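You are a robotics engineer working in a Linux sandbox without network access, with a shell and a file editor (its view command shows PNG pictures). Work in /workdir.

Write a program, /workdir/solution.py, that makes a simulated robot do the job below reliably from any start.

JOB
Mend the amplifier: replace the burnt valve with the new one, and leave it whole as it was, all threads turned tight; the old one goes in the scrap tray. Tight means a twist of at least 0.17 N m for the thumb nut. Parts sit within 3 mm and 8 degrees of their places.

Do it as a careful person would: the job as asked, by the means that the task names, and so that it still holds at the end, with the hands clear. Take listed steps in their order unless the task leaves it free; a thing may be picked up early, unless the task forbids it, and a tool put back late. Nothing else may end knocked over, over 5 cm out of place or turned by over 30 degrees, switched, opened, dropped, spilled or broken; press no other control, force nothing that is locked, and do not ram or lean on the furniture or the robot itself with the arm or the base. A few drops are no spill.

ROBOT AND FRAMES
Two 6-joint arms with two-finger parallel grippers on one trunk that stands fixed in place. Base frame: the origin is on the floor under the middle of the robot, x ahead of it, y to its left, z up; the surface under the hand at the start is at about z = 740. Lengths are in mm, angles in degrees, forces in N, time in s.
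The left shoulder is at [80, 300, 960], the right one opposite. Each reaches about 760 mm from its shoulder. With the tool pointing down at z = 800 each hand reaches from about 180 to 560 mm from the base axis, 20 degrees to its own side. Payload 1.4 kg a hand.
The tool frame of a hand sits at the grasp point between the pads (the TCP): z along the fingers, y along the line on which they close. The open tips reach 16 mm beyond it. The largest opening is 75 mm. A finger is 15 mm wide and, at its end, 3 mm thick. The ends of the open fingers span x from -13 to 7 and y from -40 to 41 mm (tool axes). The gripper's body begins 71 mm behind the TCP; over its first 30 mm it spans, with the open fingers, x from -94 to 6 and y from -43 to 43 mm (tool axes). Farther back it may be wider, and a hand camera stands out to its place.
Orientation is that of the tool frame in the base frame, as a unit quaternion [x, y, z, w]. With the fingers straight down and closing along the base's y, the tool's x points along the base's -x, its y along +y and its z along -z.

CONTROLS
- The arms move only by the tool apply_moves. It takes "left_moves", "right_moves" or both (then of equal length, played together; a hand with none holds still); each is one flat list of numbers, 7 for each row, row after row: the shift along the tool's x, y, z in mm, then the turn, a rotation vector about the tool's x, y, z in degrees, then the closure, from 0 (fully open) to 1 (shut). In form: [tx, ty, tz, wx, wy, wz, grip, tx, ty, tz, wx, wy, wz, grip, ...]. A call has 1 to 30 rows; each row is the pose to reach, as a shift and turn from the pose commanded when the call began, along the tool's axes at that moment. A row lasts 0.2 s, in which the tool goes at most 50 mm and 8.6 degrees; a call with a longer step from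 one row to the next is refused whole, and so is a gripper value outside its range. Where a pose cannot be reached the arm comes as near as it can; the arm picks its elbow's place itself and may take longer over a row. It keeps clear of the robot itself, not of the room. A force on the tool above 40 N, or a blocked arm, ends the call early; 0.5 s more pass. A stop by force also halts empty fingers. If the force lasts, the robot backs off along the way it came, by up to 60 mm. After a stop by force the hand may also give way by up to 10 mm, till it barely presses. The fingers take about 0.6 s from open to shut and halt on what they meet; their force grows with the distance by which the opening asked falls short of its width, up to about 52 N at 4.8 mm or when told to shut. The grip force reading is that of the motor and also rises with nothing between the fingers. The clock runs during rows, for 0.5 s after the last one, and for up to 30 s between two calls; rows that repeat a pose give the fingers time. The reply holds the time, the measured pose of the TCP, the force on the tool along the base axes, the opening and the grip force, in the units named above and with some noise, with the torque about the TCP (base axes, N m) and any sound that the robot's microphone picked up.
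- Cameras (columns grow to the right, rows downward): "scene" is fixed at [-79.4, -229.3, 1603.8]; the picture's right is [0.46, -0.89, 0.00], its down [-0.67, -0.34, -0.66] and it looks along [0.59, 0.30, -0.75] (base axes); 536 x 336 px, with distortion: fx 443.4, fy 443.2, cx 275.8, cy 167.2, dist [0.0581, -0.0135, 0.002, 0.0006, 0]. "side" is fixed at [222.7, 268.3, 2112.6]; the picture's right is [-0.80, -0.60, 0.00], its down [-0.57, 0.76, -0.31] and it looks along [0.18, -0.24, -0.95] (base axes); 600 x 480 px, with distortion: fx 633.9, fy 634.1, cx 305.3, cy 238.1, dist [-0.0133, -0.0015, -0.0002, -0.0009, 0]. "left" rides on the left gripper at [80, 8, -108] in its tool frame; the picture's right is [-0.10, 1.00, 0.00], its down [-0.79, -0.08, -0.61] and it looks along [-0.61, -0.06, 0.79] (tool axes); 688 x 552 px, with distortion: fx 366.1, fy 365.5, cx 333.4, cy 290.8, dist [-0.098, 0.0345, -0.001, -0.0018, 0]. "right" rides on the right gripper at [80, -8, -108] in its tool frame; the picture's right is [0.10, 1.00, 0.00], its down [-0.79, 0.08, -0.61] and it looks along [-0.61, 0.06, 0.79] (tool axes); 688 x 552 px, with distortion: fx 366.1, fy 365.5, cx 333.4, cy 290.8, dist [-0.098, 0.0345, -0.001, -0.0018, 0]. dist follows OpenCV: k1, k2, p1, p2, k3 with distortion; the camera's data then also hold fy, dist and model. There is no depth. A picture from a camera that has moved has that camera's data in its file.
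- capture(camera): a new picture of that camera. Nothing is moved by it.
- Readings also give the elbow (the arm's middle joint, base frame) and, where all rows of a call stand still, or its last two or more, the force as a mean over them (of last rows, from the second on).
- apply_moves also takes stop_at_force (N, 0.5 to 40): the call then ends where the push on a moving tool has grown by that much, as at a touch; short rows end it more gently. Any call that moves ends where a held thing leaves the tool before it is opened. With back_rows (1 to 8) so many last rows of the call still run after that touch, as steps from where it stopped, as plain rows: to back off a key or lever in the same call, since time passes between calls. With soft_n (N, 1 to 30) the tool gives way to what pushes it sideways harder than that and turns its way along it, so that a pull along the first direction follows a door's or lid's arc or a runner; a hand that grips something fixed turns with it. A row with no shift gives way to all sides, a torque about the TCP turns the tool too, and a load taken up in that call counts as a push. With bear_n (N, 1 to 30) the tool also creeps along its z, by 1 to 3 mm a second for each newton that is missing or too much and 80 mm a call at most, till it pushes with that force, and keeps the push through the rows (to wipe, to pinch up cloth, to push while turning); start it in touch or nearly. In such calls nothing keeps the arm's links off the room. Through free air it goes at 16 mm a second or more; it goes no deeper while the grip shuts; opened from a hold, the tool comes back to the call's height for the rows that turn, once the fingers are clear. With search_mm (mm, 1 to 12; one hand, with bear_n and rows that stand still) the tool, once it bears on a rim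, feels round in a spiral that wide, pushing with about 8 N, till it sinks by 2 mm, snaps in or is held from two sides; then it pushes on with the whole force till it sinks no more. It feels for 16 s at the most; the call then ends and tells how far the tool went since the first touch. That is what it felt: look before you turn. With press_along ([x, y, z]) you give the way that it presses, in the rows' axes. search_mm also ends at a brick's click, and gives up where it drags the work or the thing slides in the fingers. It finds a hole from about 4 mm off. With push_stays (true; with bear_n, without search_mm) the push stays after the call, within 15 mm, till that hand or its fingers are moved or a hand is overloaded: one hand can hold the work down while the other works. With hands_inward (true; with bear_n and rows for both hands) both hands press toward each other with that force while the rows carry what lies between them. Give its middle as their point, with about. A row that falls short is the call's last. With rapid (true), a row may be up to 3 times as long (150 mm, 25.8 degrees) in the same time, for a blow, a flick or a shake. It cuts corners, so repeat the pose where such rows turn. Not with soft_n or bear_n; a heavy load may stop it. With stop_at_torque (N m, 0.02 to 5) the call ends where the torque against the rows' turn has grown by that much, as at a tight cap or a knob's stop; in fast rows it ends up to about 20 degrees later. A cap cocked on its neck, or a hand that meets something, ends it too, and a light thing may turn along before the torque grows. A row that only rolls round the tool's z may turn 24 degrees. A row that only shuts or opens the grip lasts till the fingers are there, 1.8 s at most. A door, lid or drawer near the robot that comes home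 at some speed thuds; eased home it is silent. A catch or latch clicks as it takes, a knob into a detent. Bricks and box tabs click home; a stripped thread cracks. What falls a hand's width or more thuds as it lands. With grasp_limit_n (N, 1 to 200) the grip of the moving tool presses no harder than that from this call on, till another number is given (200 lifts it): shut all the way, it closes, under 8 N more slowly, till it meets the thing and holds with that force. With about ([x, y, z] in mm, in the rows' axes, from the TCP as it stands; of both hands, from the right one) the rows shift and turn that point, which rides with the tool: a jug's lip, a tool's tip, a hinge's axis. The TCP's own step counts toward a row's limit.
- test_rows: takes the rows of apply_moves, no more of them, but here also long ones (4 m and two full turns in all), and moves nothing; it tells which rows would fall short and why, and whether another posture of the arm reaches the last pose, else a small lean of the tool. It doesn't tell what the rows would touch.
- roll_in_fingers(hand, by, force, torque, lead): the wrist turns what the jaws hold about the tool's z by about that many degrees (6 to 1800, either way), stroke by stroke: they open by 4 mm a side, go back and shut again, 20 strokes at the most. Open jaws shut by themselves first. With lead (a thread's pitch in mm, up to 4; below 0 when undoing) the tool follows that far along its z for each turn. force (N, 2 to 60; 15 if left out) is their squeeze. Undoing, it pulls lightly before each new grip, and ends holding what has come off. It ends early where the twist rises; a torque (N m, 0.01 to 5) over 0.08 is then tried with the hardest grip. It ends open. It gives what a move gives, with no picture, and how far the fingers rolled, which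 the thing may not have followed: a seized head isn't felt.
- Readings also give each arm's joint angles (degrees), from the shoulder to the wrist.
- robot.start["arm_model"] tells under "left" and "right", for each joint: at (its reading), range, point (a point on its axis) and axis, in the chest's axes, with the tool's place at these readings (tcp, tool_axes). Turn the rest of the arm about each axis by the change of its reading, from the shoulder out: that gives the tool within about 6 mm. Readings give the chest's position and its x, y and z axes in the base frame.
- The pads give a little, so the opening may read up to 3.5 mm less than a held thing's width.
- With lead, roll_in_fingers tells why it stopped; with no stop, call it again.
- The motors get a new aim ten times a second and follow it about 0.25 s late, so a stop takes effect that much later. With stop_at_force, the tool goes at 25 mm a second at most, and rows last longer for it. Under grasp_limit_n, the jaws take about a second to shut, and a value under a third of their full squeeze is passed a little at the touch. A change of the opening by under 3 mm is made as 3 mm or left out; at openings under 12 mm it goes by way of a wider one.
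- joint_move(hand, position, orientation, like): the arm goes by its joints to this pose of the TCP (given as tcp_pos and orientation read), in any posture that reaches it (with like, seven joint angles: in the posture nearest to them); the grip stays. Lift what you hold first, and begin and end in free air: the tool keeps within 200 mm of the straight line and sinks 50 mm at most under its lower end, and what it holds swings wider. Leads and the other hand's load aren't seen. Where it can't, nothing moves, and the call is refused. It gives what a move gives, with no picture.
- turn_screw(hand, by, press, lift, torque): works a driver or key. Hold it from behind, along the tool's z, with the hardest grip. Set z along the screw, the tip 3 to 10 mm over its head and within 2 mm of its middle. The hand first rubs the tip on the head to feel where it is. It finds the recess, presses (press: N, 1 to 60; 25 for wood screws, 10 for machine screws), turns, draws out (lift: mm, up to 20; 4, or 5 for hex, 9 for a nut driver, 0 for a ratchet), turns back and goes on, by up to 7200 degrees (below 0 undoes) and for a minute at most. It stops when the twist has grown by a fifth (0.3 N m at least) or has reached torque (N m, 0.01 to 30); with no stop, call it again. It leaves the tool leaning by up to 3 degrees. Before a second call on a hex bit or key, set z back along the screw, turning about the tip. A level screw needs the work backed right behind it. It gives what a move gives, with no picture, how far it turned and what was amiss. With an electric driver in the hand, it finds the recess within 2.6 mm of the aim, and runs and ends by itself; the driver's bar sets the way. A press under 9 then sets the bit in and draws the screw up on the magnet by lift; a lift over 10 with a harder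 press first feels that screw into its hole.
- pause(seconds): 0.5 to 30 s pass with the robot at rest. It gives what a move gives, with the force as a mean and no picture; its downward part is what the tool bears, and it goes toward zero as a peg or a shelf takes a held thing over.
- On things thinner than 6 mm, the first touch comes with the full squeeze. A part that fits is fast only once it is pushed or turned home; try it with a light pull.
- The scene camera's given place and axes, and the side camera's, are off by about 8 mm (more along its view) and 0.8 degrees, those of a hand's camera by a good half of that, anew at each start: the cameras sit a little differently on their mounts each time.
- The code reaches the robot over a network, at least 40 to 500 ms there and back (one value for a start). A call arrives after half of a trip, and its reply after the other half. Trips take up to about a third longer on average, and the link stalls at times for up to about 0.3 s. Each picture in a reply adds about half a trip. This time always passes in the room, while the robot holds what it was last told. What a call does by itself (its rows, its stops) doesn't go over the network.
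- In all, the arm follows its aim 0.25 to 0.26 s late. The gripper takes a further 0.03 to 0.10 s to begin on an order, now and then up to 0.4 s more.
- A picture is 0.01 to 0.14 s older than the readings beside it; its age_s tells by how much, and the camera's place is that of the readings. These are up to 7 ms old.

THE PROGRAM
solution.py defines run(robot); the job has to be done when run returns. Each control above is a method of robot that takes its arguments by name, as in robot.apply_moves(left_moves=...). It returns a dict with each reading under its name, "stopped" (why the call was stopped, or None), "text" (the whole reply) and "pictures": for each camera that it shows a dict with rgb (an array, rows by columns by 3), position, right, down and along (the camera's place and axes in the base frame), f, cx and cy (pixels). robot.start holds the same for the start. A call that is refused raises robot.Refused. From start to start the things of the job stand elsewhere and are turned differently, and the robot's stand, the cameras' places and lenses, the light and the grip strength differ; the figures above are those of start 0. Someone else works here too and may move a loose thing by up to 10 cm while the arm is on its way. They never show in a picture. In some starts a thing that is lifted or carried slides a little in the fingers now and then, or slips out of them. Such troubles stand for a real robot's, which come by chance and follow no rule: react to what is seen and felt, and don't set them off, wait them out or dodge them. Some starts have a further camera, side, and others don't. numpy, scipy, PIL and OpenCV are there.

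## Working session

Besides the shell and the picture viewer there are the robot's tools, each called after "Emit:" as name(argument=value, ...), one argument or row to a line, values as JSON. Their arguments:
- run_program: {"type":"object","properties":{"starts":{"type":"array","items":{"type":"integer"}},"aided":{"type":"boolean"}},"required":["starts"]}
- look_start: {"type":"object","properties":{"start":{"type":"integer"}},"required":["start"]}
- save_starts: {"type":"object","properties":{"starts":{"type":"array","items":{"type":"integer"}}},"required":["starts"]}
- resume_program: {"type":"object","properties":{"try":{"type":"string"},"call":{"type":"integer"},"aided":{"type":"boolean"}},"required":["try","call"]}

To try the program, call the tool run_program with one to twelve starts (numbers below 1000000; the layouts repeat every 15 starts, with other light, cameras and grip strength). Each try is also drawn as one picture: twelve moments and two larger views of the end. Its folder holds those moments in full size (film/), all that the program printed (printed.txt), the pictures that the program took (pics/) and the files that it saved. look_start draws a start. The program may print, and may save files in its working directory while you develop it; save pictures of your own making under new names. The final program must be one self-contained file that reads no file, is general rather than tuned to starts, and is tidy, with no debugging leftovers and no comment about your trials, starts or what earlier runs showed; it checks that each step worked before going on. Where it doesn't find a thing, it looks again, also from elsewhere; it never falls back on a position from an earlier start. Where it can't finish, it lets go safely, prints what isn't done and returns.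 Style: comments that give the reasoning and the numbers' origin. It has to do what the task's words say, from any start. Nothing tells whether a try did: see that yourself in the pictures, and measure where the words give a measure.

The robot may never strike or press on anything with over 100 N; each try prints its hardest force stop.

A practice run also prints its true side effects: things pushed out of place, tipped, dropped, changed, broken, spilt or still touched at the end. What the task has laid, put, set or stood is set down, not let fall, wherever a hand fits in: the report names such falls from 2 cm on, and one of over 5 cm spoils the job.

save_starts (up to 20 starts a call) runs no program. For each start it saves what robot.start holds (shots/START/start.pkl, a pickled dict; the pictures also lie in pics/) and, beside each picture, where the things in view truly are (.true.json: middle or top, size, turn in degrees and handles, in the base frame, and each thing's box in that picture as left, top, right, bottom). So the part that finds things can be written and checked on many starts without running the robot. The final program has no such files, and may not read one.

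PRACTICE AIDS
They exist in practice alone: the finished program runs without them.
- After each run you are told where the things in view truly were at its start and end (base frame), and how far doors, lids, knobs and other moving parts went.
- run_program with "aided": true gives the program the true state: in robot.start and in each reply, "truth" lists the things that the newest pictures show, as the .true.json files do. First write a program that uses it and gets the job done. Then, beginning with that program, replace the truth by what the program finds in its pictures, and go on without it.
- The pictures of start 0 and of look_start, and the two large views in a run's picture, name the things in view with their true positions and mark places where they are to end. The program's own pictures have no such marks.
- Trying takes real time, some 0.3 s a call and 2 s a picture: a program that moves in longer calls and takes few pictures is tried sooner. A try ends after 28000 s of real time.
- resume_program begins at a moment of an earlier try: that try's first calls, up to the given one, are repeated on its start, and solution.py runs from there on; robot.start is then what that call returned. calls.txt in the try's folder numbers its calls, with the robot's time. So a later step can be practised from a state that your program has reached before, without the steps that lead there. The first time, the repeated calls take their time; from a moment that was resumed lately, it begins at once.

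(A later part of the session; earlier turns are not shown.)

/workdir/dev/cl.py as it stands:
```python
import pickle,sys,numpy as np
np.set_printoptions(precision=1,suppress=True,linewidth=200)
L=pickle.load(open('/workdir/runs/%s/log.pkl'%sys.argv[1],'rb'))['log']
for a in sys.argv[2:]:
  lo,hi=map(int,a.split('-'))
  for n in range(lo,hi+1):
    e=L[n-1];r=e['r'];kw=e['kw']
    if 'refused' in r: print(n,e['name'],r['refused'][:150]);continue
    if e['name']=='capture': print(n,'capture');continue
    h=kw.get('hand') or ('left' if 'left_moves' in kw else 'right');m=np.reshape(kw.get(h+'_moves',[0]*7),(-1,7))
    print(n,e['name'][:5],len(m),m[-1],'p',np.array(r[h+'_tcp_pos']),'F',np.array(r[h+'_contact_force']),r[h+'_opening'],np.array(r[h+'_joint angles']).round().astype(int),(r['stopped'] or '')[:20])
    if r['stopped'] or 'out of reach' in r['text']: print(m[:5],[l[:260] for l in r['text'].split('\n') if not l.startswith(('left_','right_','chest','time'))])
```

```bash
cd /workdir; for r in 052_start76 053_start86; do echo == $r; cat runs/$r/log.txt | cut -c1-200 | grep -v "votes\|weigh\|settle\|peck" | head -70; done
```

```text
== 052_start76
[360 0s] STEP 7 scrapping the burnt valve call 360 real 0.08
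[362 923s]   tray 664.23 -67.77 [ 83.69 130.02] 68.21 10731.28
[363 923s]   tray filled 0.01 7797
[368 950s]   retrieved burnt valve [-112.33  163.45  756.79] off [-1.  -0.9 -1.8] z 755 tilt 92/89.6 yaw 118/22
[370 956s]   tray 663.99 -67.99 [ 83.9  131.41] 68.21 10871.98
[370 956s]   hold burnt valve 0.15 (array([-6.37, -0.67, 24.81]), array([0.9 , 0.09, 0.42]))
[374 963s]   match burnt valve (0.24, 78, array([ 0.06, -0.4 ,  0.42,  0.02, -0.03,  0.37]), 0.8)
[378 970s]   grip burnt valve 27.7
[379 972s]   tray place 85.0 [  2.42   3.33 769.23]
[382 981s]   match burnt valve (0.15, 16, array([-0.57, -0.17,  1.53,  1.16,  0.78,  0.6 ]), 2.3)
[382 981s]   truth off [ 0.6 -1.2 -1.6] z 797 tilt 86/84.8 yaw 34/20
[385 988s]   lower [-5.66 -3.49 -6.48 -0.51  1.3  -0.13] [-1.0, 0.4, 4.9] off [ 0.5 -1.1 -0.6] z 762 tilt 87/85.3 yaw 33/20
[388 992s]   scrapped off [ 6.5 -0.1 -3.6] z 759 tilt 93/85.3 yaw 38/20
[390 995s]   tray 664.22 -68.42 [ 85.68 127.84] 68.07 10810.67
[391 995s]   tray filled 0.26 7797
[391 995s] STEP 8 fitting the new valve call 391 real 48.04
[393 1000s]   match new valve (0.35, 66, array([-0.98,  0.46,  0.03, -0.08, -0.02,  0.  ]), 1.2)
[393 1000s]   line 287 0.02 116 True
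[395 1005s]   match new valve (0.23, 50, array([-1.03,  0.11, -0.13,  0.02, -0.03,  0.  ]), 1.8)
[395 1005s]   line 82 0.03 116 False
[397 1011s]   match new valve (0.32, 62, array([ 0.39, -0.22,  0.38,  0.01, -0.01,  0.  ]), 0.7)
[397 1011s]   line 220 0.01 116 True
[400 1020s]   match new valve (0.32, 85, array([ 0.32,  0.27,  0.25, -0.  ,  0.01,  0.  ]), 0.5)
[400 1020s]   line 42 0.01 116 True
[400 1020s]   turn 176.03 60.0 0.48
[404 1029s]   match new valve (0.31, 48, array([-0.08, -0.05, -0.03, -0.01, -0.01,  0.  ]), 0.2)
[409 1038s]   grip new valve 26.9
[412 1047s]   lower [-0.65  0.1  -1.03 -0.26  0.29 60.04] [0.8, 0.7, 7.5] off [ 0.4 -0.7 -0.5] z 792 tilt 0/0.3 yaw -169/-176
[418 1057s]   match new valve (0.25, 53, array([-0.06,  1.24, -0.06,  0.  , -0.02,  0.  ]), 1.4)
[418 1057s]   line 6 1.15 116 True
[418 1057s]   line noted off [-0.2 -1.7 -1.5] z 792 tilt 0/0.1 yaw -169/-170
[418 1057s]   hold new valve 0.63 (array([ 4.96, -2.87, 53.93]), array([-0.43,  0.25, -0.87]))
[421 1060s]   match new valve (0.29, 43, array([-0.13, -0.46,  0.06, -0.02, -0.01,  0.  ]), 0.8)
[426 1069s]   grip new valve 27.4
[428 1072s]   match new valve (0.39, 39, array([-0.87,  0.6 , -0.76, -0.55, -1.97,  0.04]), 1.0)
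[428 1072s]   truth off [ 0.4 -0.7 -1.4] z 812 tilt 0/0.3 yaw -169/-170
[433 1091s]   match new valve (0.35, 39, array([-1.25, -0.07, -0.77,  0.78, -2.26,  0.03]), 1.1)
[433 1091s]   truth off [ 1.  -0.5 -1.7] z 850 tilt 0/0.3 yaw -134/-134
[433 1091s]   line 358 0.21 116 False
[433 1091s]   match chassis (0.44, 168, array([-0.76,  0.28,  1.  ,  0.05, -0.06,  0.11]), 1.2)
[448 1116s]   push 8 [-1.67 -1.35  0.02  0.14 -0.51 -0.13] [-1.0, -0.6, 16.5] 27.2 off [ 1.9 -0.5 -0. ] z 832 tilt 1/0.6 yaw -134/-134
[449 1118s]   TEXT apply_moves ['heard: snap']
[449 1118s]   push 15 [-2.73 -2.33 -1.89  0.01 -0.35 -0.04] [-1.7, 0.3, 21.4] 27.2 off [2.8 0.4 0.9] z 831 tilt 1/0.4 yaw -134/-134
[452 1123s] replay ends
[452 1123s] real time 108.65
== 053_start86
[422 0s] STEP 8 fitting the new valve call 422 real 0.07
[428 1163s]   retrieved new valve [-277.82   22.64  757.45] off [-1.5 -1.4 -2.5] z 755 tilt 93/90.8 yaw -29/52
[430 1167s]   spot new valve (array([-276.75,   23.25]), 8, np.float64(0.35))
[430 1167s]   hold new valve -9.0 False
[432 1172s]   upending [0.8  0.52 0.33] [0.29 0.44 0.61]
[432 1172s]   hold new valve -0.44 (array([-9.63, -5.56, 17.73]), array([ 0.75,  0.43, -0.5 ]))
[436 1180s]   match new valve (0.35, 77, array([ 0.39,  2.51,  1.12,  0.04, -0.03, -0.32]), 3.2)
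[444 1196s]   grip new valve 30.6
[446 1199s]   match new valve (0.39, 56, array([-0.85, -0.31,  1.25,  2.98, -2.5 ,  3.67]), 3.9)
[446 1199s]   truth off [-5.4 -3.1 -2.8] z 779 tilt 93/91.2 yaw -28/52
[447 1205s] EVENT slide new valve [-5.8  2.2  1.9] z 802.0 tilt 92 93
[448 1209s] EVENT slide new valve [-3.5 -1.3  1.8] z 776.0 tilt 93 93
[449 1209s]   match new valve (0.5, 66, array([-1.2 ,  0.3 ,  1.7 ,  1.18,  0.6 ,  1.77]), 3.4)
[449 1209s]   truth off [-5.6  1.6 -2.7] z 776 tilt 93/91.3 yaw 40/131
[454 1220s] EVENT slide new valve [-1.6 -2.3 -1.7] z 755.0 tilt 93 93
[454 1220s]   lower [-0.91 -0.75 -1.86 -0.64  0.45 -0.17] [0.4, 0.2, 5.2] off [-4.6  1.4  1.4] z 755 tilt 93/91.1 yaw 39/153
[459 1228s]   spot new valve (array([-280.31,  -65.41]), 76, np.float64(0.32))
[459 1228s]   hold new valve -9.0 False
[461 1233s]   upending [0.8  0.52 0.33] [0.29 0.44 0.61]
[461 1233s]   hold new valve 0.46 (array([-10.17,  -4.53,  28.97]), array([ 0.91,  0.41, -0.09]))
[465 1244s]   match new valve (0.23, 52, array([ 2.38, -1.31,  0.13,  0.01,  0.01, -1.1 ]), 3.9)
[473 1258s]   grip new valve 28.1
[475 1260s]   match new valve (0.41, 59, array([-1.24,  0.77,  1.45,  1.06,  0.61,  0.86]), 1.6)
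[475 1260s]   truth off [-7.2 -4.1 -2.3] z 776 tilt 93/91.4 yaw 39/143
[476 1268s] EVENT slide new valve [3.4 4.4 1.7] z 809.0 tilt 93 84
[480 1279s]   match new valve (0.42, 62, array([-0.92, -0.74,  1.31, -1.16,  1.28,  0.58]), 1.9)
[480 1279s]   truth off [-0.7 -2.9  1.5] z 785 tilt 93/91.2 yaw 157/-49
[483 1286s]   lower [ 0.11 -0.01 -1.05 -0.2   0.28 -0.13] [0.9, 0.4, 7.0] off [-2.  -3.5  1.9] z 756 tilt 93/91.7 yaw 160/-51
[488 1293s]   spot new valve (array([  41.98, -115.12]), 180, np.float64(0.32))
[488 1293s]   hold new valve 0.62 (array([-8.1 ,  0.  , 55.57]), array([ 0.91,  0.  , -0.42]))
[491 1298s]   match new valve (0.28, 74, array([-0.85,  2.44, -0.01, -0.01,  0.01,  0.92]), 4.2)
[494 1304s]   grip new valve 26.6
[496 1306s]   match new valve (0.4, 80, array([-0.07, -0.15,  0.24, -0.61,  0.56, -0.17]), 0.7)
[496 1306s]   truth off [-0.1 -2.1 -1.6] z 782 tilt 93/91.6 yaw 143/-131
[500 1319s]   match new valve (0.51, 94, array([ 0.59,  0.75, -0.35,  0.31,  0.92,  0.11]), 2.1)
[500 1319s]   truth off [-0.9 -0.1 -0.6] z 812 tilt 2/0.3 yaw 23/1
[500 1319s]   match stand (0.58, 88, array([-0.84,  0.08, -0.36, -0.06, -0.04, -0.4 ]), 2.1)
[506 1330s]   lower [-0.21 -0.04 -0.37  0.18  0.35 -0.23] [-2.0, -0.3, 5.8] off [-0.1 -1.   0.7] z 792 tilt 2/0.4 yaw 23/1
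[510 1335s]   match new valve (0.21, 47, array([ 1.22,  1.86,  0.72,  0.  , -0.02,  0.  ]), 4.2)
[513 1341s]   match new valve (0.26, 62, array([-1.86, -0.58, -0.09, -0.03, -0.04,  0.  ]), 1.6)
[513 1341s]   line 273 0.02 116 True
[515 1347s]   match new valve (0.24, 51, array([ 3.37,  0.73, -0.1 , -0.01,  0.05,  0.  ]), 6.3)
[515 1347s]   line 21 0.92 116 True
[515 1347s]   line noted off [-3.9 -3.2 -0.2] z 792 tilt 0/0.0 yaw 23/22
[515 1347s]   hold new valve 0.71 (array([-2.31, -4.  , 54.83]), array([ 0.17,  0.3 , -0.94]))
[519 1354s]   match new valve (0.24, 55, array([0.83, 1.45, 0.14, 0.03, 0.03, 0.  ]), 1.9)
[523 1362s]   grip new valve 27.4
[525 1365s]   match new valve (0.48, 68, array([-0.61, -4.29,  2.19,  1.91, -0.33, -0.  ]), 1.6)
[525 1365s]   truth off [-5.  -5.3 -2.3] z 819 tilt 0/0.2 yaw 23/22
[526 1372s] EVENT slide new valve [-5.5 -5.7  0.7] z 989.0 tilt 0 29
[529 1379s]   match new valve (0.37, 53, array([-0.64,  3.11,  1.11, -1.64, -0.39,  0.01]), 1.6)
[529 1379s]   truth off [-0.5  0.6  1.2] z 854 tilt 0/0.1 yaw -134/-134
[529 1379s]   line 2 1.51 116 True
[529 1379s]   line noted off [-0.5  0.6  1.2] z 854 tilt 0/0.1 yaw -134/-134
[529 1379s]   match chassis (0.36, 315, array([-0.15,  0.76, -0.05, -0.19,  0.12, -0.04]), 1.4)
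[582 1476s]   push 8 [ 1.41  2.25 -1.93  0.24  0.02 -0.05] [0.6, 0.4, 13.5] 27.4 off [ 0.4 -0.4  3. ] z 832 tilt 0/0.2 yaw -137/-134
[583 1478s]   push 15 [ 0.25  2.69 -4.43  0.38  0.27 -0.07] [1.7, 0.9, 20.5] 27.4 off [ 1.4 -0.8  5.5] z 832 tilt 0/0.4 yaw -137/-134
[584 1480s]   TEXT apply_moves ['heard: snap']
[584 1480s]   push 20 [-1.77  2.13 -7.53  0.3   0.66  0.  ] [-1.3, -0.7, 24.6] 27.4 off [ 3.2 -0.2  7.6] z 831 tilt 0/0.8 yaw -137/-134
[585 1482s] EVENT slide new valve [ 2.9 -3.4  5.5] z 831.0 tilt 0 0
[587 1485s] replay ends
[587 1485s] real time 167.72
```

```bash
cd /workdir; cat src/55_valves.py src/80_steps.py src/90_run.py
```

```text
    def survey(self):
        self.find(self.stand, self.tray, self.new)

    # -- the valves
    # The new valve lies on the table.  No grip that reaches it there fits between the other valves, so
    # it is taken aslant, stood in the block, and taken again from above.

    @staticmethod
    def valve_holds(pitches, heights, depths=(8,)):
        """Rows of grips across a valve's glass, in all turns about it, and the figures of each row.
        At pitch 0 the fingers point along the valve to its foot; its axis passes the tool at z = depth."""
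        figures = np.array([(p, h, d) for p in pitches for h in heights for d in depths], float)
        holds = [tool_at(h * UP, attitude(0, p), (-2, 0, d)) for p, h, d in figures]
        return turned(np.eye(4), 6) @ np.array(holds)[:, None], figures.T

    def lying_holds(self, valve):
        """Grips from above on a valve that lies on or leans against something, and their costs."""
        pitches = [*range(-140, -59, 10), *range(55, 126, 10), *(() if valve.is_level(valve.pose) else range(-45, 46, 15))]
        holds, (_, height, depth) = self.valve_holds(pitches, (9, 30, 42, 54), (8, 11, 14))
        holds = holds[:, np.abs((valve.pose @ holds)[0, :, 2, 1]) < 0.65].reshape(-1, 1, 4, 4)
        return holds, np.repeat((depth - 8) / 25 + np.abs(height - 30) / 200, len(holds) // len(depth))

    def upending_holds(self):
        holds, (pitch, _, _) = self.valve_holds((-60, -52, -45, 53, 59, 65), (42, 54))
        # With a pitch below 0 the camera looks along the valve and sees little of its foot.
        return holds, 0.25 * (pitch < 0)

    def valve_places(self, valve):
        """Free places in which a valve can lie; the narrower, the more they cost."""
        places = np.array([self.room @ lying(x, y, yaw)
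                           for x in range(-320, 200, 20) for y in range(-260, 40, 20) for yaw in range(0, 360, 15)])
        gaps = self.free_places(valve, places)
        if gaps.max() <= 12:
            raise Trouble("no room for the %s" % valve.name)
        return places[gaps > 12], np.maximum(30 - gaps[gaps > 12], 0) / 50

    def lay_out_valve(self):
        """Lay the new valve in the open, if possible where and so that it can be upended."""
        valve = self.new
        self.note_bare(self.view_of(apply(self.room, (-60, -190, TABLE)), reach=(260, 360)))
        places, costs = self.valve_places(valve)
        upending = np.full(len(places), -0.5)
        for row, cost in zip(*self.upending_holds()):
            hold = row[(places[0] @ row)[:, 2, 2].argmin()]
            standing = self.best_place(valve, inv(hold), turned(self.hole, 6), 25)[0]
            if standing > 0:
                upending = np.maximum(upending, np.minimum(self.rate(places @ hold, valve, 30), standing) - cost)
        costs = costs + 0.6 * (1 - upending) + norm(places[:, :2, 3] - self.hole[:2, 3], axis=1) / 2000
        # Some other places are a way station if the wrist can't turn it to the best ones in one go.
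        some = np.r_[np.argsort(costs)[:60], self.rng.choice(len(places), 40)]
        LOG("  upending", np.sort(upending)[::-1][[0, 20, 60]], costs[some[[0, 20, 59]]])
        # It may be laid down rolled a little, as the grip needs.
        rolls = np.array([0, -15, 15, -30, 30])
        places = places[some, None] @ np.array([placed(0, 0, roll) for roll in rolls])
        costs = costs[some, None] - costs.min() + np.abs(rolls) / 200
        self.fetch(valve, *self.lying_holds(valve), places, costs, 25)
        self.check_grasp()
        self.set_down(self.best_place(valve, self.grasp, places, 30, costs)[1])

    def pick_lying_valve(self):
        for least in (0.3, 0.1, -0.2, -0.5):
            if self.on_table(self.new):
                self.locate(self.new)
            merit, hold = self.best_hold(self.new, *self.upending_holds(), turned(self.hole, 6), (30, 25))
            if merit > least and self.on_table(self.new):
                self.pick(self.new, hold, 50)
                self.rise(30)
                self.check_grasp()
                return
            self.lay_out_valve()
        raise Trouble("the new valve can't be upended")

    def stand_valve(self):
        valve = self.new
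        if self.seated(valve, self.hole):
            return self.confirm(valve, 2, 0)
        if self.held:    # after a failed try it may sit askew in the fingers
            self.put_down()
        self.pick_lying_valve()
        seat = self.best_place(valve, self.grasp, turned(self.hole, 4), 25)[1]
        self.travel(raised(seat, SPIGOT + 20) @ inv(self.grasp))
        self.arm.line(raised(seat, SPIGOT + 7) @ inv(self.grasp), step=3)
        found = self.match(self.check_grasp(), [self.stand], [1.5, 1.5, 0.8, 0.2, 0.2, 1], self.hole[:3, 3])
        seat = frame(apply(found.motion if found else np.eye(4), self.hole[:3, 3]), seat[:3, :3])
        self.insert(seat, PINS, (0, 0, -PINS))
        self.lower(seat)
        self.let_go()
        valve.pose = seat
        self.back_off()
        self.unseen[:] = True
        self.confirm(valve, 1.5, 0)

    def tray_places(self):
        """Poses of a valve in the tray, as flat as may be, and what its fall from each of them costs."""
        places, falls = [], []
        for tilt in (55, 65, 75, 85):
            for yaw in (-36, -18, 0, 18, 36, 144, 162, 180, 198, 216):
                for spare in (1, 7):
                    # The lower edge of the base is lowest; the middle comes to rest 16 mm above the floor.
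                    height = 32 * np.cos(np.radians(tilt)) + 15.5 * np.sin(np.radians(tilt)) + spare
                    R = rot(z=90 + yaw) @ rot(y=tilt)
                    middle = (TRAY_FLOOR + height) * UP - heading(90 + yaw) * (4 + 32 * (1 - np.sin(np.radians(tilt))))
                    places.append(self.tray.pose @ tool_at(middle, R, VALVE_MIDDLE))
                    falls.append(height - 15.5 + abs(wrap(2 * yaw)) / 20)
        return turned(places, 12), np.array(falls)[:, None] / 30

    def pulling_hold(self):
        holds, (pitch, _, _) = self.valve_holds(range(-35, 56, 10), (46, 56))
        places, costs = self.tray_places()
        return self.best_hold(self.old, holds, np.abs(pitch - 12) / 500, places, (30, 30), costs)

    def pull_valve(self):
        valve, arm = self.old, self.arm
        merit, hold = self.pulling_hold()
        if merit < -0.9:
            raise Trouble("no grip on the burnt valve")
        self.pick(valve, hold, 35, turn=0.1)
        seat = valve.pose
        for force in range(4, 33, 3):
            self.press(-force)
            self.rise(4, step=2)
            LOG("  pull", force, motion_of(arm.pose @ self.grasp @ inv(seat), seat[:3, 3]), arm.reply[arm.hand + "_contact_force"], arm.opening, TRUE(self, valve))
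            if self.height_over(seat) > 7:
                break
        else:
            raise Trouble("the burnt valve doesn't come out")
        self.press(-valve.weight)
        arm.line(raised(seat, 35) @ inv(self.grasp), step=4, learn=False)
        self.check_grasp()

    def tray_is_filled(self):
        """Under 5 % of the empty tray's floor are dark and not yellow; a burnt valve makes that 20 %."""
        self.locate(self.tray)
        view = self.look()
        pixels = view.project(apply(self.tray.pose, np.mgrid[-34:35:1, -56:57:1, 755:756].reshape(3, -1).T))
        colours = view.sample(view.smooth, pixels)[view.shows(pixels)]
        if len(colours) < 0.7 * len(pixels):
            raise Trouble("the tray is hidden")
        light, (_, red, green) = colours[:, :2].mean(1), features(colours).T
        share = np.mean((light < 0.75 * np.percentile(light, 60)) & (green - red < 0.3))
        LOG("  tray filled", share, len(colours))
        SHOW("tray", view, None)
        return share > 0.1

    def scrap_valve(self):
        valve = self.old
        if self.scrapped:
            return
        if not self.held:
            self.locate(self.tray)
            if self.seated(valve, self.socket):
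                self.pull_valve()
            else:
                self.fetch(valve, *self.lying_holds(valve), *self.tray_places(), 35)
        places, costs = self.tray_places()
        place = self.best_place(valve, self.grasp, places, 30, costs)[1]
        LOG("  tray place", between(place[:3, 2], UP), apply(inv(self.tray.pose), apply(place, VALVE_MIDDLE)))
        self.set_down(place)
        LOG("  scrapped", TRUE(self, valve))
        self.lose(valve)
        self.regain()
        if not self.scrapped:
            raise Trouble("the burnt valve is not in the tray")

    def note_line(self, view, seen_pose):
        """Turn the new valve's model so that its line is where the picture shows it."""
        angle, shown = white_line(view, seen_pose)
        self.unseen &= ~shown
        if angle is not None:
            self.new.pose = self.new.pose @ placed(0, 0, angle)
            LOG("  line noted", TRUE(self, self.new))
        return angle is not None

    def find_line(self):
        """Look at the standing valve from the sides that the arm can reach, till its line shows."""
        valve, seen = self.new, None
        if self.unseen.sum() < 20:
            self.unseen[:] = True
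        for _ in range(4):
            def worth(eyes):
                gain = (sides_shown(valve.pose, eyes) & self.unseen).sum(1)
                return (gain >= 15) * (gain + aslant(valve.pose[:3, 3], eyes))
            try:
                view = self.view_of(apply(valve.pose, (0, 0, 15)), valve, (140, 200), worth)
            except Trouble:
                break
            seen = bool(seen)
            if found := self.match(view, [valve], [2, 2, 1, 0.2, 0.2, 0], valve.pose[:3, 3]):
                valve.pose, seen = found.motion @ valve.pose, True
                if self.note_line(view, valve.pose):
                    self.unseen[:] = True
                    return True
        if seen is False:
            self.unseen[:] = True
            raise Trouble("the new valve is not where it should be", valve)
        # Till it is seen, take it to be in the middle of the hidden side.
        angle = round(np.degrees(np.angle(self.unseen @ np.exp(1j * np.radians(np.arange(360))))))
        valve.pose, self.unseen = valve.pose @ placed(0, 0, angle), np.roll(self.unseen, -angle)
        return False

    def turn_valve(self):
        """Turn the standing valve's line toward the robot, as far as the arm can in one go."""
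        valve, arm = self.new, self.arm
        holds, (pitch, _, _) = self.valve_holds(range(0, 61, 10), (54,))
        holds, costs = holds.reshape(-1, 1, 4, 4), np.repeat(pitch / 300, holds.shape[1])
        seat, wanted = valve.pose, wrap(self.outward(valve.pose[:, 3]) - 90 - bearing(valve.pose[:2, 0]))
        for angle in np.sign(wanted) * np.arange(min(abs(wanted), 120), 0, -20):
            way = np.array([seat @ placed(0, 0, a) for a in np.linspace(0, angle, 12)])
            merit = self.rate(way[[0, 4, 8, 11], None, None] @ holds, valve, 5).min(0)[:, 0] - costs
            if merit.max() > 0.1:
                LOG("  turn", wanted, angle, merit.max())
                self.pick(valve, holds[merit.argmax(), 0], 20, turn=0)
                seat = valve.pose
                arm.follow([seat @ placed(0, 0, a, 1) @ inv(self.grasp) for a in np.linspace(0, angle, 24)], learn=False)
                self.lower(seat)
                self.let_go()
                valve.pose = seat @ placed(0, 0, angle)
                return self.back_off()
        raise Trouble("the new valve can't be turned")

    def pick_standing_valve(self):
        holds, (pitch, _, _) = self.valve_holds(range(-10, 51, 10), (48, 56))
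        # It is best if the camera sees the line, and if the fingers point along the valve.
        line = np.abs(wrap(np.arange(0, 360, 6) - 90))
        costs = (np.abs(pitch - 15)[:, None] / 200 + np.clip(line - 40, 0, 30) / 100).ravel()
        for _ in range(7):
            if self.find_line():
                merit, hold = self.best_hold(self.new, holds.reshape(-1, 1, 4, 4), costs, self.socket[None], (25, 30))
                if merit > 0.1:
                    self.pick(self.new, hold, 50, turn=0)
                    return self.rise(25, step=4)
            self.turn_valve()
        raise Trouble("no grip on the new valve that brings its line to the dot")

    def fit_valve(self):
        valve, arm = self.new, self.arm
        if self.fitted:
            return
        if not (self.seated(valve, self.hole) or self.seated(valve, self.socket)):
            self.stand_valve()
        self.pick_standing_valve()
        self.check_grasp()
        self.travel(raised(self.socket, SPIGOT + 20) @ inv(self.grasp))
        arm.line(raised(self.socket, SPIGOT + 9) @ inv(self.grasp), step=3)
        view = self.check_grasp()
        if self.note_line(view, self.seen_pose):
            self.take(valve)
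        seat = raised(self.near_chassis(view, SOCKET * UP), SOCKET)
        self.insert(seat, PINS, (0, 0, -PINS), keyed=True)
        # It clicks at about 20 N, and at that the glass creeps in any but the hardest grip.
        arm.heard = ""
        arm.grip(55)
        for force in (8, 15, 20, 24, 27):
            self.push(force)
            LOG("  push", force, motion_of(arm.pose @ self.grasp @ inv(seat), seat[:3, 3]), arm.reply[arm.hand + "_contact_force"], arm.opening, TRUE(self, valve))
            if "snap" in arm.heard or "click" in arm.heard:
                break
        else:
            raise Trouble("the new valve doesn't click")
        self.let_go()
        valve.pose, self.fitted = seat, True
        self.back_off()

    # -- when something goes wrong

    def recover(self, missing):
        """Get the hand free, and stop trusting the place of what has gone missing."""
        arm, thing = self.arm, self.held
        arm.read(self.robot.pause(seconds=1.5))    # till the fingers, and what has left them, are at rest
        if thing and not thing.fills(arm.opening):
            thing.pose = arm.pose @ self.grasp
            self.held, arm.load, missing = None, [], thing
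        if missing not in (None, self.chassis, self.held):
            self.lose(missing)
        if self.held:
            # What doesn't follow a pull of 20 mm (8 N) is fast in a socket or on a thread.
            low = arm.pose
            self.press(-thing.weight)
            if slack(arm.joints_for(raised(low, 20))) > 0:
                self.rise(20, step=4)
                if arm.pose[2, 3] < low[2, 3] + 8:
                    self.let_go()
        if not self.held:
            arm.effort = NO_EFFORT
            arm.relax()
            arm.open_to(max(arm.opening, 36))
            self.back_off()
            if missing is self.chassis:
                self.locate_amplifier()

    def regain(self):
        """Find what is lost.  The burnt valve may already be where it belongs."""
        if self.lost is self.old and self.tray_is_filled():
            self.lost, self.scrapped = None, True
        elif self.lost:
            self.retrieve(self.lost)

    def put_down(self):
        """Leave the held thing on a free part of the table."""
        thing = self.held
        if thing is self.cage:
            return self.park_cage()
        if thing in self.nuts:
            places, costs = self.nut_places(thing)
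        else:
            places, costs = self.valve_places(thing)
            near = np.argsort(costs + norm(places[:, :2, 3] - thing.pose[:2, 3], axis=1) / 500)[:300]
            places, costs = turned(places[near], 15), costs[near, None]
        merit, place = self.best_place(thing, self.grasp, places, 30, costs)
        if merit < -0.9:
            raise Trouble("no place for the %s" % thing.name)
        self.set_down(place)

    def clear_hand(self):
        if self.held:
            self.put_down()
        self.travel(frame((310, 300 * SIDE[self.arm.hand], 975), attitude(0, 10)))

    def attempt(self, name, step, *arguments, tries=6, seek=True):
        """Each step can be begun anew from whatever state a failed try has left.  Returns whether it worked."""
        for _ in range(tries):
            try:
                trouble, self.trouble = self.trouble, None
                if trouble and self.things:
                    self.recover(getattr(trouble, "missing", None))
                if seek:
                    self.regain()
                step(*arguments)
                return True
            except Exception as trouble:    # whatever it is, the arm must not be left in the work
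                self.trouble = trouble
                print("%s: %s" % (name, trouble))
        return False

    # -- the whole job

    def on_nuts(self, name, step):
        """Do a step for both nuts.  One that has fallen out of sight or reach is left for later."""
        for nut, side in zip(self.nuts, (1, -1)):
            if not self.attempt(name, step, nut, side, tries=4):
                if self.held or self.seated(nut, self.stud(side)):
                    return False
                self.lost = None
        return True

    def mend(self):
        do = self.attempt
        ready = (do("finding the amplifier", self.find_work) and do("measuring the arm", self.calibrate)
                 and do("finding the loose parts", self.survey) and do("standing the new valve", self.stand_valve))
        # A nut that has fallen behind the cage can only be got at with the cage off.  If that happens
        # while the nuts go back on, it takes a second round.
        for _ in range(2):
            ready = (ready and self.on_nuts("taking off a nut", self.remove_nut) and do("taking off the cage", self.park_cage)
                     and do("scrapping the burnt valve", self.scrap_valve) and do("fitting the new valve", self.fit_valve)
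                     and self.on_nuts("gathering a nut", lambda nut, _: self.park_nut(nut)))
            at_hand = all(self.on_table(nut) for nut in self.nuts)
            ready = ready and do("putting back the cage", self.replace_cage) and self.on_nuts("screwing on a nut", self.replace_nut)
            if not ready or not at_hand or len(self.tight) == len(self.nuts):
                break
        if self.arm:
            do("clearing the hand", self.clear_hand, seek=False)

    def undone(self):
        states = {"the burnt valve is not in the tray": self.scrapped, "the new valve is not fitted": self.fitted,
                  "the cage is not on": self.closed, "a nut is not on tight": len(self.tight) == len(self.nuts),
                  "the hand is not clear": not self.trouble}
        return [what for what, done in states.items() if not done]


def run(robot):
    job = Job(robot)
    job.mend()
    print("NOT DONE: " + "; ".join(job.undone()) if job.undone() else "The amplifier is mended.")
```

```bash
cd /workdir; grep "peck\|key" runs/053_start86/log.txt | cut -c1-220; grep -n "preamp" runs/053_start86/log.txt runs/046_start86/log.txt | head; python3 dev/cl.py 053_start86 523-531 | cut -c1-200
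```

```text
[505 1329s]   peck [0. 0.] [-0.25 -0.27 15.07] [1.28 1.04 9.7 ] [-0.46 -0.16  0.07] off [-1.  -0.9  0.3] z 792 tilt 2/0.4 yaw 23/1
[533 1387s]   peck [0. 0.] [-0.1   0.58 14.16] [ 0.54  0.85 12.63] [ 0.37  0.83 11.97] off [-0.6 -0.1  2.1] z 845 tilt 1/0.2 yaw -136/-134
[537 1395s]   peck [-0.25 -0.86] [-0.33 -0.33 14.7 ] [ 0.76  0.14 12.49] [ 0.31  0.35 11.79] off [-0.6  0.4  2.3] z 845 tilt 0/0.2 yaw -137/-134
[543 1405s]   peck [-1.09 -1.25] [-1.66 -1.33 14.62] [-0.91 -0.93 12.58] [-1.22 -0.7  12.15] off [-0.8  0.5  1.9] z 845 tilt 0/0.1 yaw -137/-135
[548 1414s]   peck [ 0.1  -1.57] [ 0.21 -1.15 14.91] [ 1.83 -0.43 12.67] [ 1.4  -0.32 11.85] off [-0.5  0.1  2.2] z 845 tilt 0/0.1 yaw -137/-134
[555 1427s]   peck [-2.29  0.53] [-2.59  0.47 13.81] [-1.64  1.24 12.48] [-2.04  1.14 12.21] off [-0.2 -0.4  1.8] z 845 tilt 1/0.2 yaw -137/-135
[559 1434s]   peck [-0.75 -2.34] [-0.47 -2.16 14.58] [-0.11 -1.89 12.65] [-0.59 -1.8  11.91] off [-0.6  0.6  2.1] z 845 tilt 0/0.2 yaw -137/-134
[565 1445s]   peck [-1.    1.79] [-0.87  1.41 13.95] [-0.05  1.88 12.59] [-0.19  1.92 11.98] off [-1.  -0.2  2.1] z 845 tilt 1/0.2 yaw -138/-135
[570 1454s]   peck [ 0.47 -2.22] [ 0.02 -2.13 14.73] [ 0.85 -1.72 12.81] [ 0.71 -1.53 12.01] off [-1.1  0.4  2. ] z 845 tilt 1/0.4 yaw -136/-133
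[574 1462s]   peck [-1.8  -0.19] [-1.91 -0.53 14.7 ] [-1.27 -0.26 12.47] [-1.69 -0.45 11.95] off [-0.5  0.2  2.1] z 845 tilt 1/0.2 yaw -137/-134
[580 1473s]   peck [1.02 1.38] [ 1.13  1.53 14.8 ] [2.12 1.93 9.57] [1.8  1.7  0.29] off [0.  0.1 0.8] z 832 tilt 0/0.1 yaw -137/-134
523 apply 2 [ 0.5 -0.9 -1.6  0.1 -0.   0.1  1. ] p [537.  -12.8 827. ] F [-7.1 -3.6  0.1] 27.4 [ 30  61   0  48  52  75 -50] 
524 apply 10 [-18.4  -7.9 -41.2   1.3  -1.2  -0.5   1. ] p [537.7 -13.9 856.4] F [-2.9 -1.8 -3.5] 27.4 [ 30  60   0  43  57  75 -50] 
525 capture
526 apply 16 [ -43.9  179.1 -176.1   -7.4   16.    78.8    1. ] p [ 362.4   -8.1 1017.7] F [6. 3. 2.] 27.4 [35 34  0 54 82 73 29] 
527 apply 21 [ -80.7 -184.    65.2   21.   -38.6   79.1    1. ] p [ 425.9 -154.   893.9] F [ 4.8  3.5 -0.3] 27.4 [ 24  25   0  93  60 110 100] 
528 apply 7 [14.  -9.8 27.7  3.1  0.2 -1.4  1. ] p [ 424.8 -154.3  881.6] F [0.2 0.7 2.6] 27.4 [ 24  26   0  95  58 110 100] 
529 capture
530 apply 6 [ 1.2 -3.1  8.   1.2  0.3  2.4  1. ] p [ 422.9 -155.7  873.2] F [-0.2  0.5  1.6] 27.4 [ 24  26   0  96  57 110 103] 
531 apply 4 [ -1.6   3.2 -12.3  -1.5  -0.1  -1.    1. ] p [ 422.3 -155.1  874.6] F [ 1.2  0.9 -0.6] 27.4 [ 24  26   0  96  57 110 102] 
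```

```bash
cd /workdir; cat src/10_geometry.py src/40_parts.py
```

```text
"""Replace the amplifier's burnt valve.  Lengths in mm, angles in degrees, forces in N."""
import itertools
from contextlib import suppress
from functools import partial

import cv2
import numpy as np
from numpy.linalg import inv, norm
from scipy.spatial.transform import Rotation

TABLE = 740.0
UP = np.array([0.0, 0.0, 1.0])


class Trouble(Exception):
    """A step did not work out; missing is a thing that wasn't where it should be."""

    def __init__(self, what, missing=None):
        super().__init__(what)
        self.missing = missing


class NoView(Trouble):
    """The camera can't be brought to see a place."""


# ---------------------------------------------------------------- frames

def rot(x=0.0, y=0.0, z=0.0):
    """Rotation matrix of a rotation vector."""
    return cv2.Rodrigues(np.radians([float(x), float(y), float(z)]))[0]


def rotvec(R):
    return Rotation.from_matrix(R[..., :3, :3]).as_rotvec(degrees=True)


def frame(p=(0, 0, 0), R=None):
    T = np.eye(4)
    T[:3, 3] = p
    if R is not None:
        T[:3, :3] = R
    return T


def placed(x, y, yaw, z=0.0):
    return frame((x, y, z), rot(z=yaw))


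def apply(T, points):
    return np.asarray(points, float) @ T[:3, :3].T + T[:3, 3]


def unit(v):
    return v / np.maximum(norm(v, axis=-1, keepdims=True), 1e-9)


def wrap(angle):
    return (angle + 180) % 360 - 180


def bearing(v):
    return float(np.degrees(np.arctan2(v[1], v[0])))


def heading(angle):
    return np.array([np.cos(np.radians(angle)), np.sin(np.radians(angle)), 0.0])


def between(a, b):
    """Angle between two directions."""
    return float(np.degrees(np.arccos(np.clip(unit(a) @ unit(b), -1, 1))))


def motion(x, pivot=np.zeros(3)):
    """Rigid motion: a turn by x[3:] about the pivot, then a shift by x[:3]."""
    R = rot(*x[3:])
    return frame(pivot - R @ pivot + x[:3], R)


def motion_of(M, pivot):
    return np.r_[apply(M, pivot) - pivot, rotvec(M)]


def raised(T, dz):
    return frame(dz * UP) @ T


def blend(T0, T1, count):
    """Poses on the straight way from T0 to T1, without T0."""
    turn = rotvec(T1 @ inv(T0))
    return [frame(T0[:3, 3] + s * (T1[:3, 3] - T0[:3, 3]), rot(*(s * turn)) @ T0[:3, :3])
            for s in np.arange(1, count + 1) / count]


def attitude(yaw, pitch, lean=0.0):
    """Tool axes.  With all three zero the fingers point down and the camera is behind them (-x);
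    pitch swings the fingers forward about their closing line, lean swings them sideways."""
    return rot(z=yaw) @ rot(x=lean) @ rot(y=-pitch) @ np.diag([-1.0, 1.0, -1.0])


def tool_at(place, R, point=(0, 0, 0)):
    """The tool's pose that brings the given point of it to a place."""
    return frame(place - R @ point, R)


# ---------------------------------------------------------------- kinematics
# The chain of robot.start["arm_model"] with the upper arm upright and the forearm level, both arms
# counted the same way round: base yaw, shoulder, elbow, wrist pitch, wrist yaw, roll.

SIDE = {"left": 1, "right": -1}
LINKS = np.array([[0, 0, 0], [20, 0, 0], [0, 0, 264], [245, 0, 60], [74, 0, 0], [0, 0, 0]], float)
AXES = (2, 1, 1, 1, 2, 0)
FLANGE = frame((166.3, 0, -44), rot(y=90))
LOW = np.array([-148, -88, -88, -88, -88, -118.0])
HIGH = np.array([148, 118, 85, 88, 88, 118.0])


def shoulder(hand):
    return np.array([60.0, 300.0 * SIDE[hand], 960.0])


def chain(hand, q):
    """Frames of the six joints and the tool, for one or many sets of joint angles."""
    q = np.radians(q)
    T = np.broadcast_to(frame(shoulder(hand)), q.shape[:-1] + (4, 4))
    frames = []
    for j, axis in enumerate(AXES):
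        step = np.array(np.broadcast_to(frame(LINKS[j]), T.shape))
        a, b = (axis + 1) % 3, (axis + 2) % 3
        step[..., a, a] = step[..., b, b] = np.cos(q[..., j])
        step[..., b, a] = np.sin(q[..., j])
        step[..., a, b] = -step[..., b, a]
        T = T @ step
        frames.append(T)
    return np.stack(frames + [T @ FLANGE], -3)


def forward(hand, q):
    return chain(hand, q)[..., 6, :, :]


def inverse(hand, T):
    """Elbow-up joint angles of one or many tool poses; NaN beyond the arm's length."""
    F = np.asarray(T) @ inv(FLANGE)
    wrist = F[..., :3, 3] - shoulder(hand)
    yaw = np.arctan2(wrist[..., 1], wrist[..., 0])
    out = np.stack([np.cos(yaw), np.sin(yaw), 0 * yaw], -1)
    across = np.stack([-np.sin(yaw), np.cos(yaw), 0 * yaw], -1)
    along = F[..., :3, 0]
    swing = np.arcsin(np.clip((along * across).sum(-1), -1, 1))
    dip = (np.arctan2(-along[..., 2], (along * out).sum(-1)) + np.pi / 2) % (2 * np.pi) - np.pi / 2
    r = (wrist * out).sum(-1) - LINKS[1, 0] - LINKS[4, 0] * np.cos(dip)
    h = wrist[..., 2] + LINKS[4, 0] * np.sin(dip)
    a, b, d = norm(LINKS[2]), norm(LINKS[3]), np.hypot(r, h)
    with np.errstate(invalid="ignore"):
        upper = np.pi / 2 - np.arctan2(h, r) - np.arccos((a * a + d * d - b * b) / (2 * a * d))
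        elbow = np.arcsin((a * a + b * b - d * d) / (2 * a * b)) + np.arctan2(LINKS[3, 2], LINKS[3, 0])
    normal = out * np.sin(dip)[..., None] + UP * np.cos(dip)[..., None]
    roll = np.arctan2((F[..., :3, 1] * normal).sum(-1), (F[..., :3, 2] * normal).sum(-1))
    return np.degrees(np.stack([yaw, upper, elbow, dip - upper - elbow, swing, roll], -1))


def slack(q):
    """Degrees left to the nearest joint limit.  The elbow is straight at -76 degrees; from -62 on
    small corrections of the tool would need large ones of the joints, so that counts as a limit."""
    left = np.minimum(np.minimum(q - LOW, HIGH - q).min(-1), q[..., 2] + 62)
    return np.nan_to_num(left, nan=-99.0)


def strain(q):
    """0 to 1 as the arm stretches out.  The hand truly lies up to 15 mm beyond where it is read, so
    from an elbow of -42 degrees on the arm may be at its end unawares, and then falls short."""
    return np.clip(np.nan_to_num(-42 - q[..., 2]) / 15, 0, 1)


def tool_slopes(hand, q, point=(0, 0, 0)):
    """Columns: shift of a point of the tool and the tool's turn, for one degree of each joint."""
    F = chain(hand, q)
    axes = F[np.arange(6), :3, AXES]
    return np.c_[np.radians(np.cross(axes, apply(F[6], point) - F[:6, :3, 3])), axes].T

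# ---------------------------------------------------------------- the parts
# The amplifier's frame: origin on the floor under the middle socket, x to the right as one faces the
# knobs, y to the back.  All sizes were measured in hand-camera pictures.

DECK = 796.0
CHASSIS = [("red", (-130, 130, -38, 102, 748, 794)), ("cream", (-122.5, 122.5, -38.5, -38, 751.5, 791)),
           ("dark", (-111, -33.3, 58, 86, DECK, 857.5)), ("dark", (40.3, 104, 58, 86, DECK, 845.5)),
           ("steel", (4, 72, 14.8, DECK, 846)),
           (None, (-102, -42, 46, 98, DECK, 850)), (None, (48, 96, 46, 98, DECK, 840)),
           (None, (-3, 23, -56, -38, 762, 788)), (None, (45, 71, -56, -38, 762, 788))]    # the knobs, with 3 mm to spare
# Under the cage: two posts that end in studs, three sockets with a dot in front, two sound valves.
STUD_X = 101.0
STUD_TOP = 905.0
STUD_LEAD, THREAD = 8.5, 6.5    # a nut slides this far down a stud, and is then screwed down this far
SOCKET = 799.0
INSIDE = ([("steel", (x, 0, r, z0, z1)) for x in (-STUD_X, STUD_X) for r, z0, z1 in ((4.5, DECK, 888), (3, 888, STUD_TOP))]
          + [("white", (x, 0, 18, DECK, SOCKET)) for x in (-60, 0, 60)]
          + [("white", (x, -22, 1.8, DECK, DECK + 0.1)) for x in (-60, 0, 60)]
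          + [(None, (-60, 0, 15.5, SOCKET, 857)), (None, (60, 0, 17, SOCKET, 867))])

# The cage's frame is the amplifier's when it is in place.
CAGE_TOP = 890.0
HANDLE = np.array([0, 0, 918.0])
CAGE_BOX = np.array([[-113, -31, DECK], [113, 31, CAGE_TOP]])
CAGE = [("dark", CAGE_BOX.T.ravel()), (None, (-45, 45, -5.5, 5.5, CAGE_TOP, 924))]
SLOTS = [("slot", (s * x - 1.8, s * x + 1.8, -19, 19, CAGE_TOP, CAGE_TOP + 0.1))
         for s in (-1, 1) for x in (4, 12, 20, 28, 52, 60, 68, 76, 84)]

# A nut's frame is at the foot of its hub.
NUT = [("brass", (0, 0, 11.85, 5.5, 13.7)), ("brass", (0, 0, 6.5, 0, 5.5)),
       ("bore", (0, 0, 3.25, 13.7, 13.8)), ("bore", (0, 0, 3.25, -0.1, 0))]
NUT_HEAD = np.array([0, 0, 10.5])
NUT_RESTS = (0, 45, 90, 180)     # its tilts at rest: on the hub, on hub and rim, on the rim, on the head

CLOSED = CHASSIS + CAGE + [("brass", (x, 0, 11.85, CAGE_TOP + 5.5, CAGE_TOP + 13.7)) for x in (-STUD_X, STUD_X)]

# A valve's frame is at the bottom of its base, z toward the dome, the white line on the -y side.
SPIGOT, PINS = 14.0, 11.0
VALVE_MIDDLE = np.array([0, 0, 32.0])
VALVE_FOOT = [("black", (0, 0, 15.5, 0, 17)), ("black", (0, 0, 3.9, -SPIGOT, 0))]
NEW_VALVE = VALVE_FOOT + [("glass", (0, 0, 14.2, 17, 68)), (None, (0, 0, 12, 68, 77))]
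BURNT_VALVE = VALVE_FOOT + [("bore", (0, 0, 14.2, 17, 64)), ("milk", (0, 0, 14.2, 64, 67)),
                            ("milk", (0, 0, 13, 67, 70.5)), ("milk", (0, 0, 10.5, 70.5, 74)), ("milk", (0, 0, 6, 74, 77))]

# The block with a hole in which a valve can stand, and the scrap tray.
STAND_TOP = 760.0
STAND = [("ply", (-28, 28, -28, 28, TABLE, STAND_TOP)), ("hole", (0, 0, 10.5, STAND_TOP, STAND_TOP + 0.1))]
TRAY_SIZE = np.array([85.0, 130.0])
TRAY_FLOOR, TRAY_RIM = 744.0, 766.0
TRAY = ([(None, (x, x + 3, -65, 65, TABLE, TRAY_RIM)) for x in (-42.5, 39.5)]
        + [(None, (-42.5, 42.5, y, y + 3, TABLE, TRAY_RIM)) for y in (-65, 62)]
        + [(None, (-42.5, 42.5, -65, 65, TABLE + 1, TRAY_FLOOR))])

# Of each thing: its solids; the point about which it is fitted; the spacing of its edge points; the
# least share of them that a true match finds; and, if it is carried, the spheres that stand for it,
# its greatest height, its weight, its least and greatest width in the fingers, the opening with which they come to it and the axis of the
# round part that they grip.
VALVE = dict(middle=VALVE_MIDDLE, step=1.5, least=0.13, tallest=95, weight=0.4, widths=(25, 32), opening=36, axle=(VALVE_MIDDLE, UP),
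             spheres=[((0, 0, -5), 10)] + [((0, 0, z), 15.5) for z in (9, 27, 45, 63)])
MODELS = {
    "chassis": dict(solids=CHASSIS + INSIDE, middle=(0, 0, 830), step=2.5, least=0.15),
    "cage": dict(solids=CAGE + SLOTS, middle=(0, 0, 880), step=3.0, least=0.25, tallest=128, weight=2.85, widths=(6, 13), opening=32,
                 axle=(HANDLE, (1, 0, 0)),
                 spheres=[((x, y, z), 14) for x in np.linspace(-103, 103, 8) for y in (-20, 20) for z in (808, 843, 880)]),
    "nut": dict(solids=NUT, middle=NUT_HEAD, step=1.5, least=0.19, tallest=25, weight=0.3, widths=(10, 28), opening=36,
                axle=(NUT_HEAD, UP), spheres=[((0, 0, 9), 12)]),
    "new valve": dict(solids=NEW_VALVE, **VALVE),
    "burnt valve": dict(solids=BURNT_VALVE, **VALVE),
    "stand": dict(solids=STAND, middle=(0, 0, STAND_TOP), step=2.0, least=0.15),
    "tray": dict(solids=TRAY, middle=(0, 0, TRAY_RIM), step=3.0),
}


class Thing(Body):
    """A body that the arm has to keep clear of."""

    def __init__(self, name, pose=None):
        self.name = name
        self.__dict__.update(MODELS[name])
        super().__init__(self.solids, pose, self.step)
        self.edge_points = np.vstack([np.empty((0, 3))] + [points for _, points, _ in self.fixed_edges])

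    def boxes(self):
        sizes = [s if len(s) == 6 else (s[0] - s[2], s[0] + s[2], s[1] - s[2], s[1] + s[2], s[3], s[4])
                 for _, s in self.solids]
        return [(self.pose, s) for s in sizes if s[5] - s[4] > 3]

    def load(self, grasp):
        """Its spheres in the tool frame; grasp is its pose there."""
        return [(apply(grasp, centre), radius) for centre, radius in self.spheres]

    def balls(self):
        """The centres and the radii of its spheres."""
        return [np.array(part) for part in zip(*self.spheres)]

    def fills(self, opening):
        return self.widths[0] < opening < self.widths[1]

    def rest_height(self, R):
        """Of its middle over what it lies on, in one or many attitudes."""
        return (R[..., 2, :] @ (self.middle - self.edge_points).T).max(-1)

    def inner_points(self):
        centres, radii = self.balls()
        return np.vstack([centres + 0.4 * radii[:, None] * way for way in np.r_[np.eye(3), -np.eye(3)]])

    def is_level(self, pose):
        """Is it tilted so as it rests on something flat?"""
        return abs(between(pose[:3, 2], UP) - 90 * ("valve" in self.name)) < 5

    def attitudes(self):
        """How a round thing may lie after a fall."""
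        return [rot(z=yaw) @ rot(y=tilt) for tilt in range(0, 181, 15) for yaw in np.linspace(
            0, 360, 1 + int(24 * np.sin(np.radians(tilt))) * (1 + (tilt == 90)), endpoint=False)]

    def room(self, poses, obstacles):
        """Its gap to the obstacles in each of the poses."""
        centres, radii = self.balls()
        points = centres @ poses[..., :3, :3].swapaxes(-1, -2) + poses[..., None, :3, 3]
        return (distance(points, obstacles) - radii).min(-1)


def lying(x, y, yaw):
    """A valve on the table, its dome toward yaw.  The base is wider than the glass, so the dome is lower."""
    return frame((x, y, TABLE + 15.3), rot(z=yaw) @ rot(y=91.4)) @ frame(-VALVE_MIDDLE)


def not_wood(light, red, yellow):
    return red + yellow < -0.5


# Places on the table (in the amplifier's frame) to look at, the likeliest first; and the table's
# extent, up to the leaflet that stands behind the amplifier.
TABLE_SPOTS = [(-200, -80), (-230, 80), (-40, -130), (-300, -150), (-130, -220), (110, -170), (-330, 30), (-190, 160),
               (200, -40), (0, 150)]
TABLE_TOP = (-396, 420, -303, 200)

# How a thing is sought on the table: its pose at a place, its footprint and height, the turns that
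# differ, and its colour (by brightness, red over green, green over blue, each less that of the wood).
SOUGHT = {
    "new valve": (lying, (-32, 36, -14, 14), 15, range(0, 360, 6), not_wood),
    "burnt valve": (lying, (-32, 36, -14, 14), 15, range(0, 360, 6), lambda light, red, yellow: (red + yellow < -0.4) | (light < -0.4)),
    "cage": (lambda *place: placed(*place, TABLE - DECK), (-113, 113, -31, 31), 70, range(0, 180, 4), not_wood),
    "stand": (placed, (-28, 28, -28, 28), 15, range(0, 90, 8), lambda light, red, yellow: (red < -0.1) & (yellow - red > 0.08) & (light > 0)),
}
```

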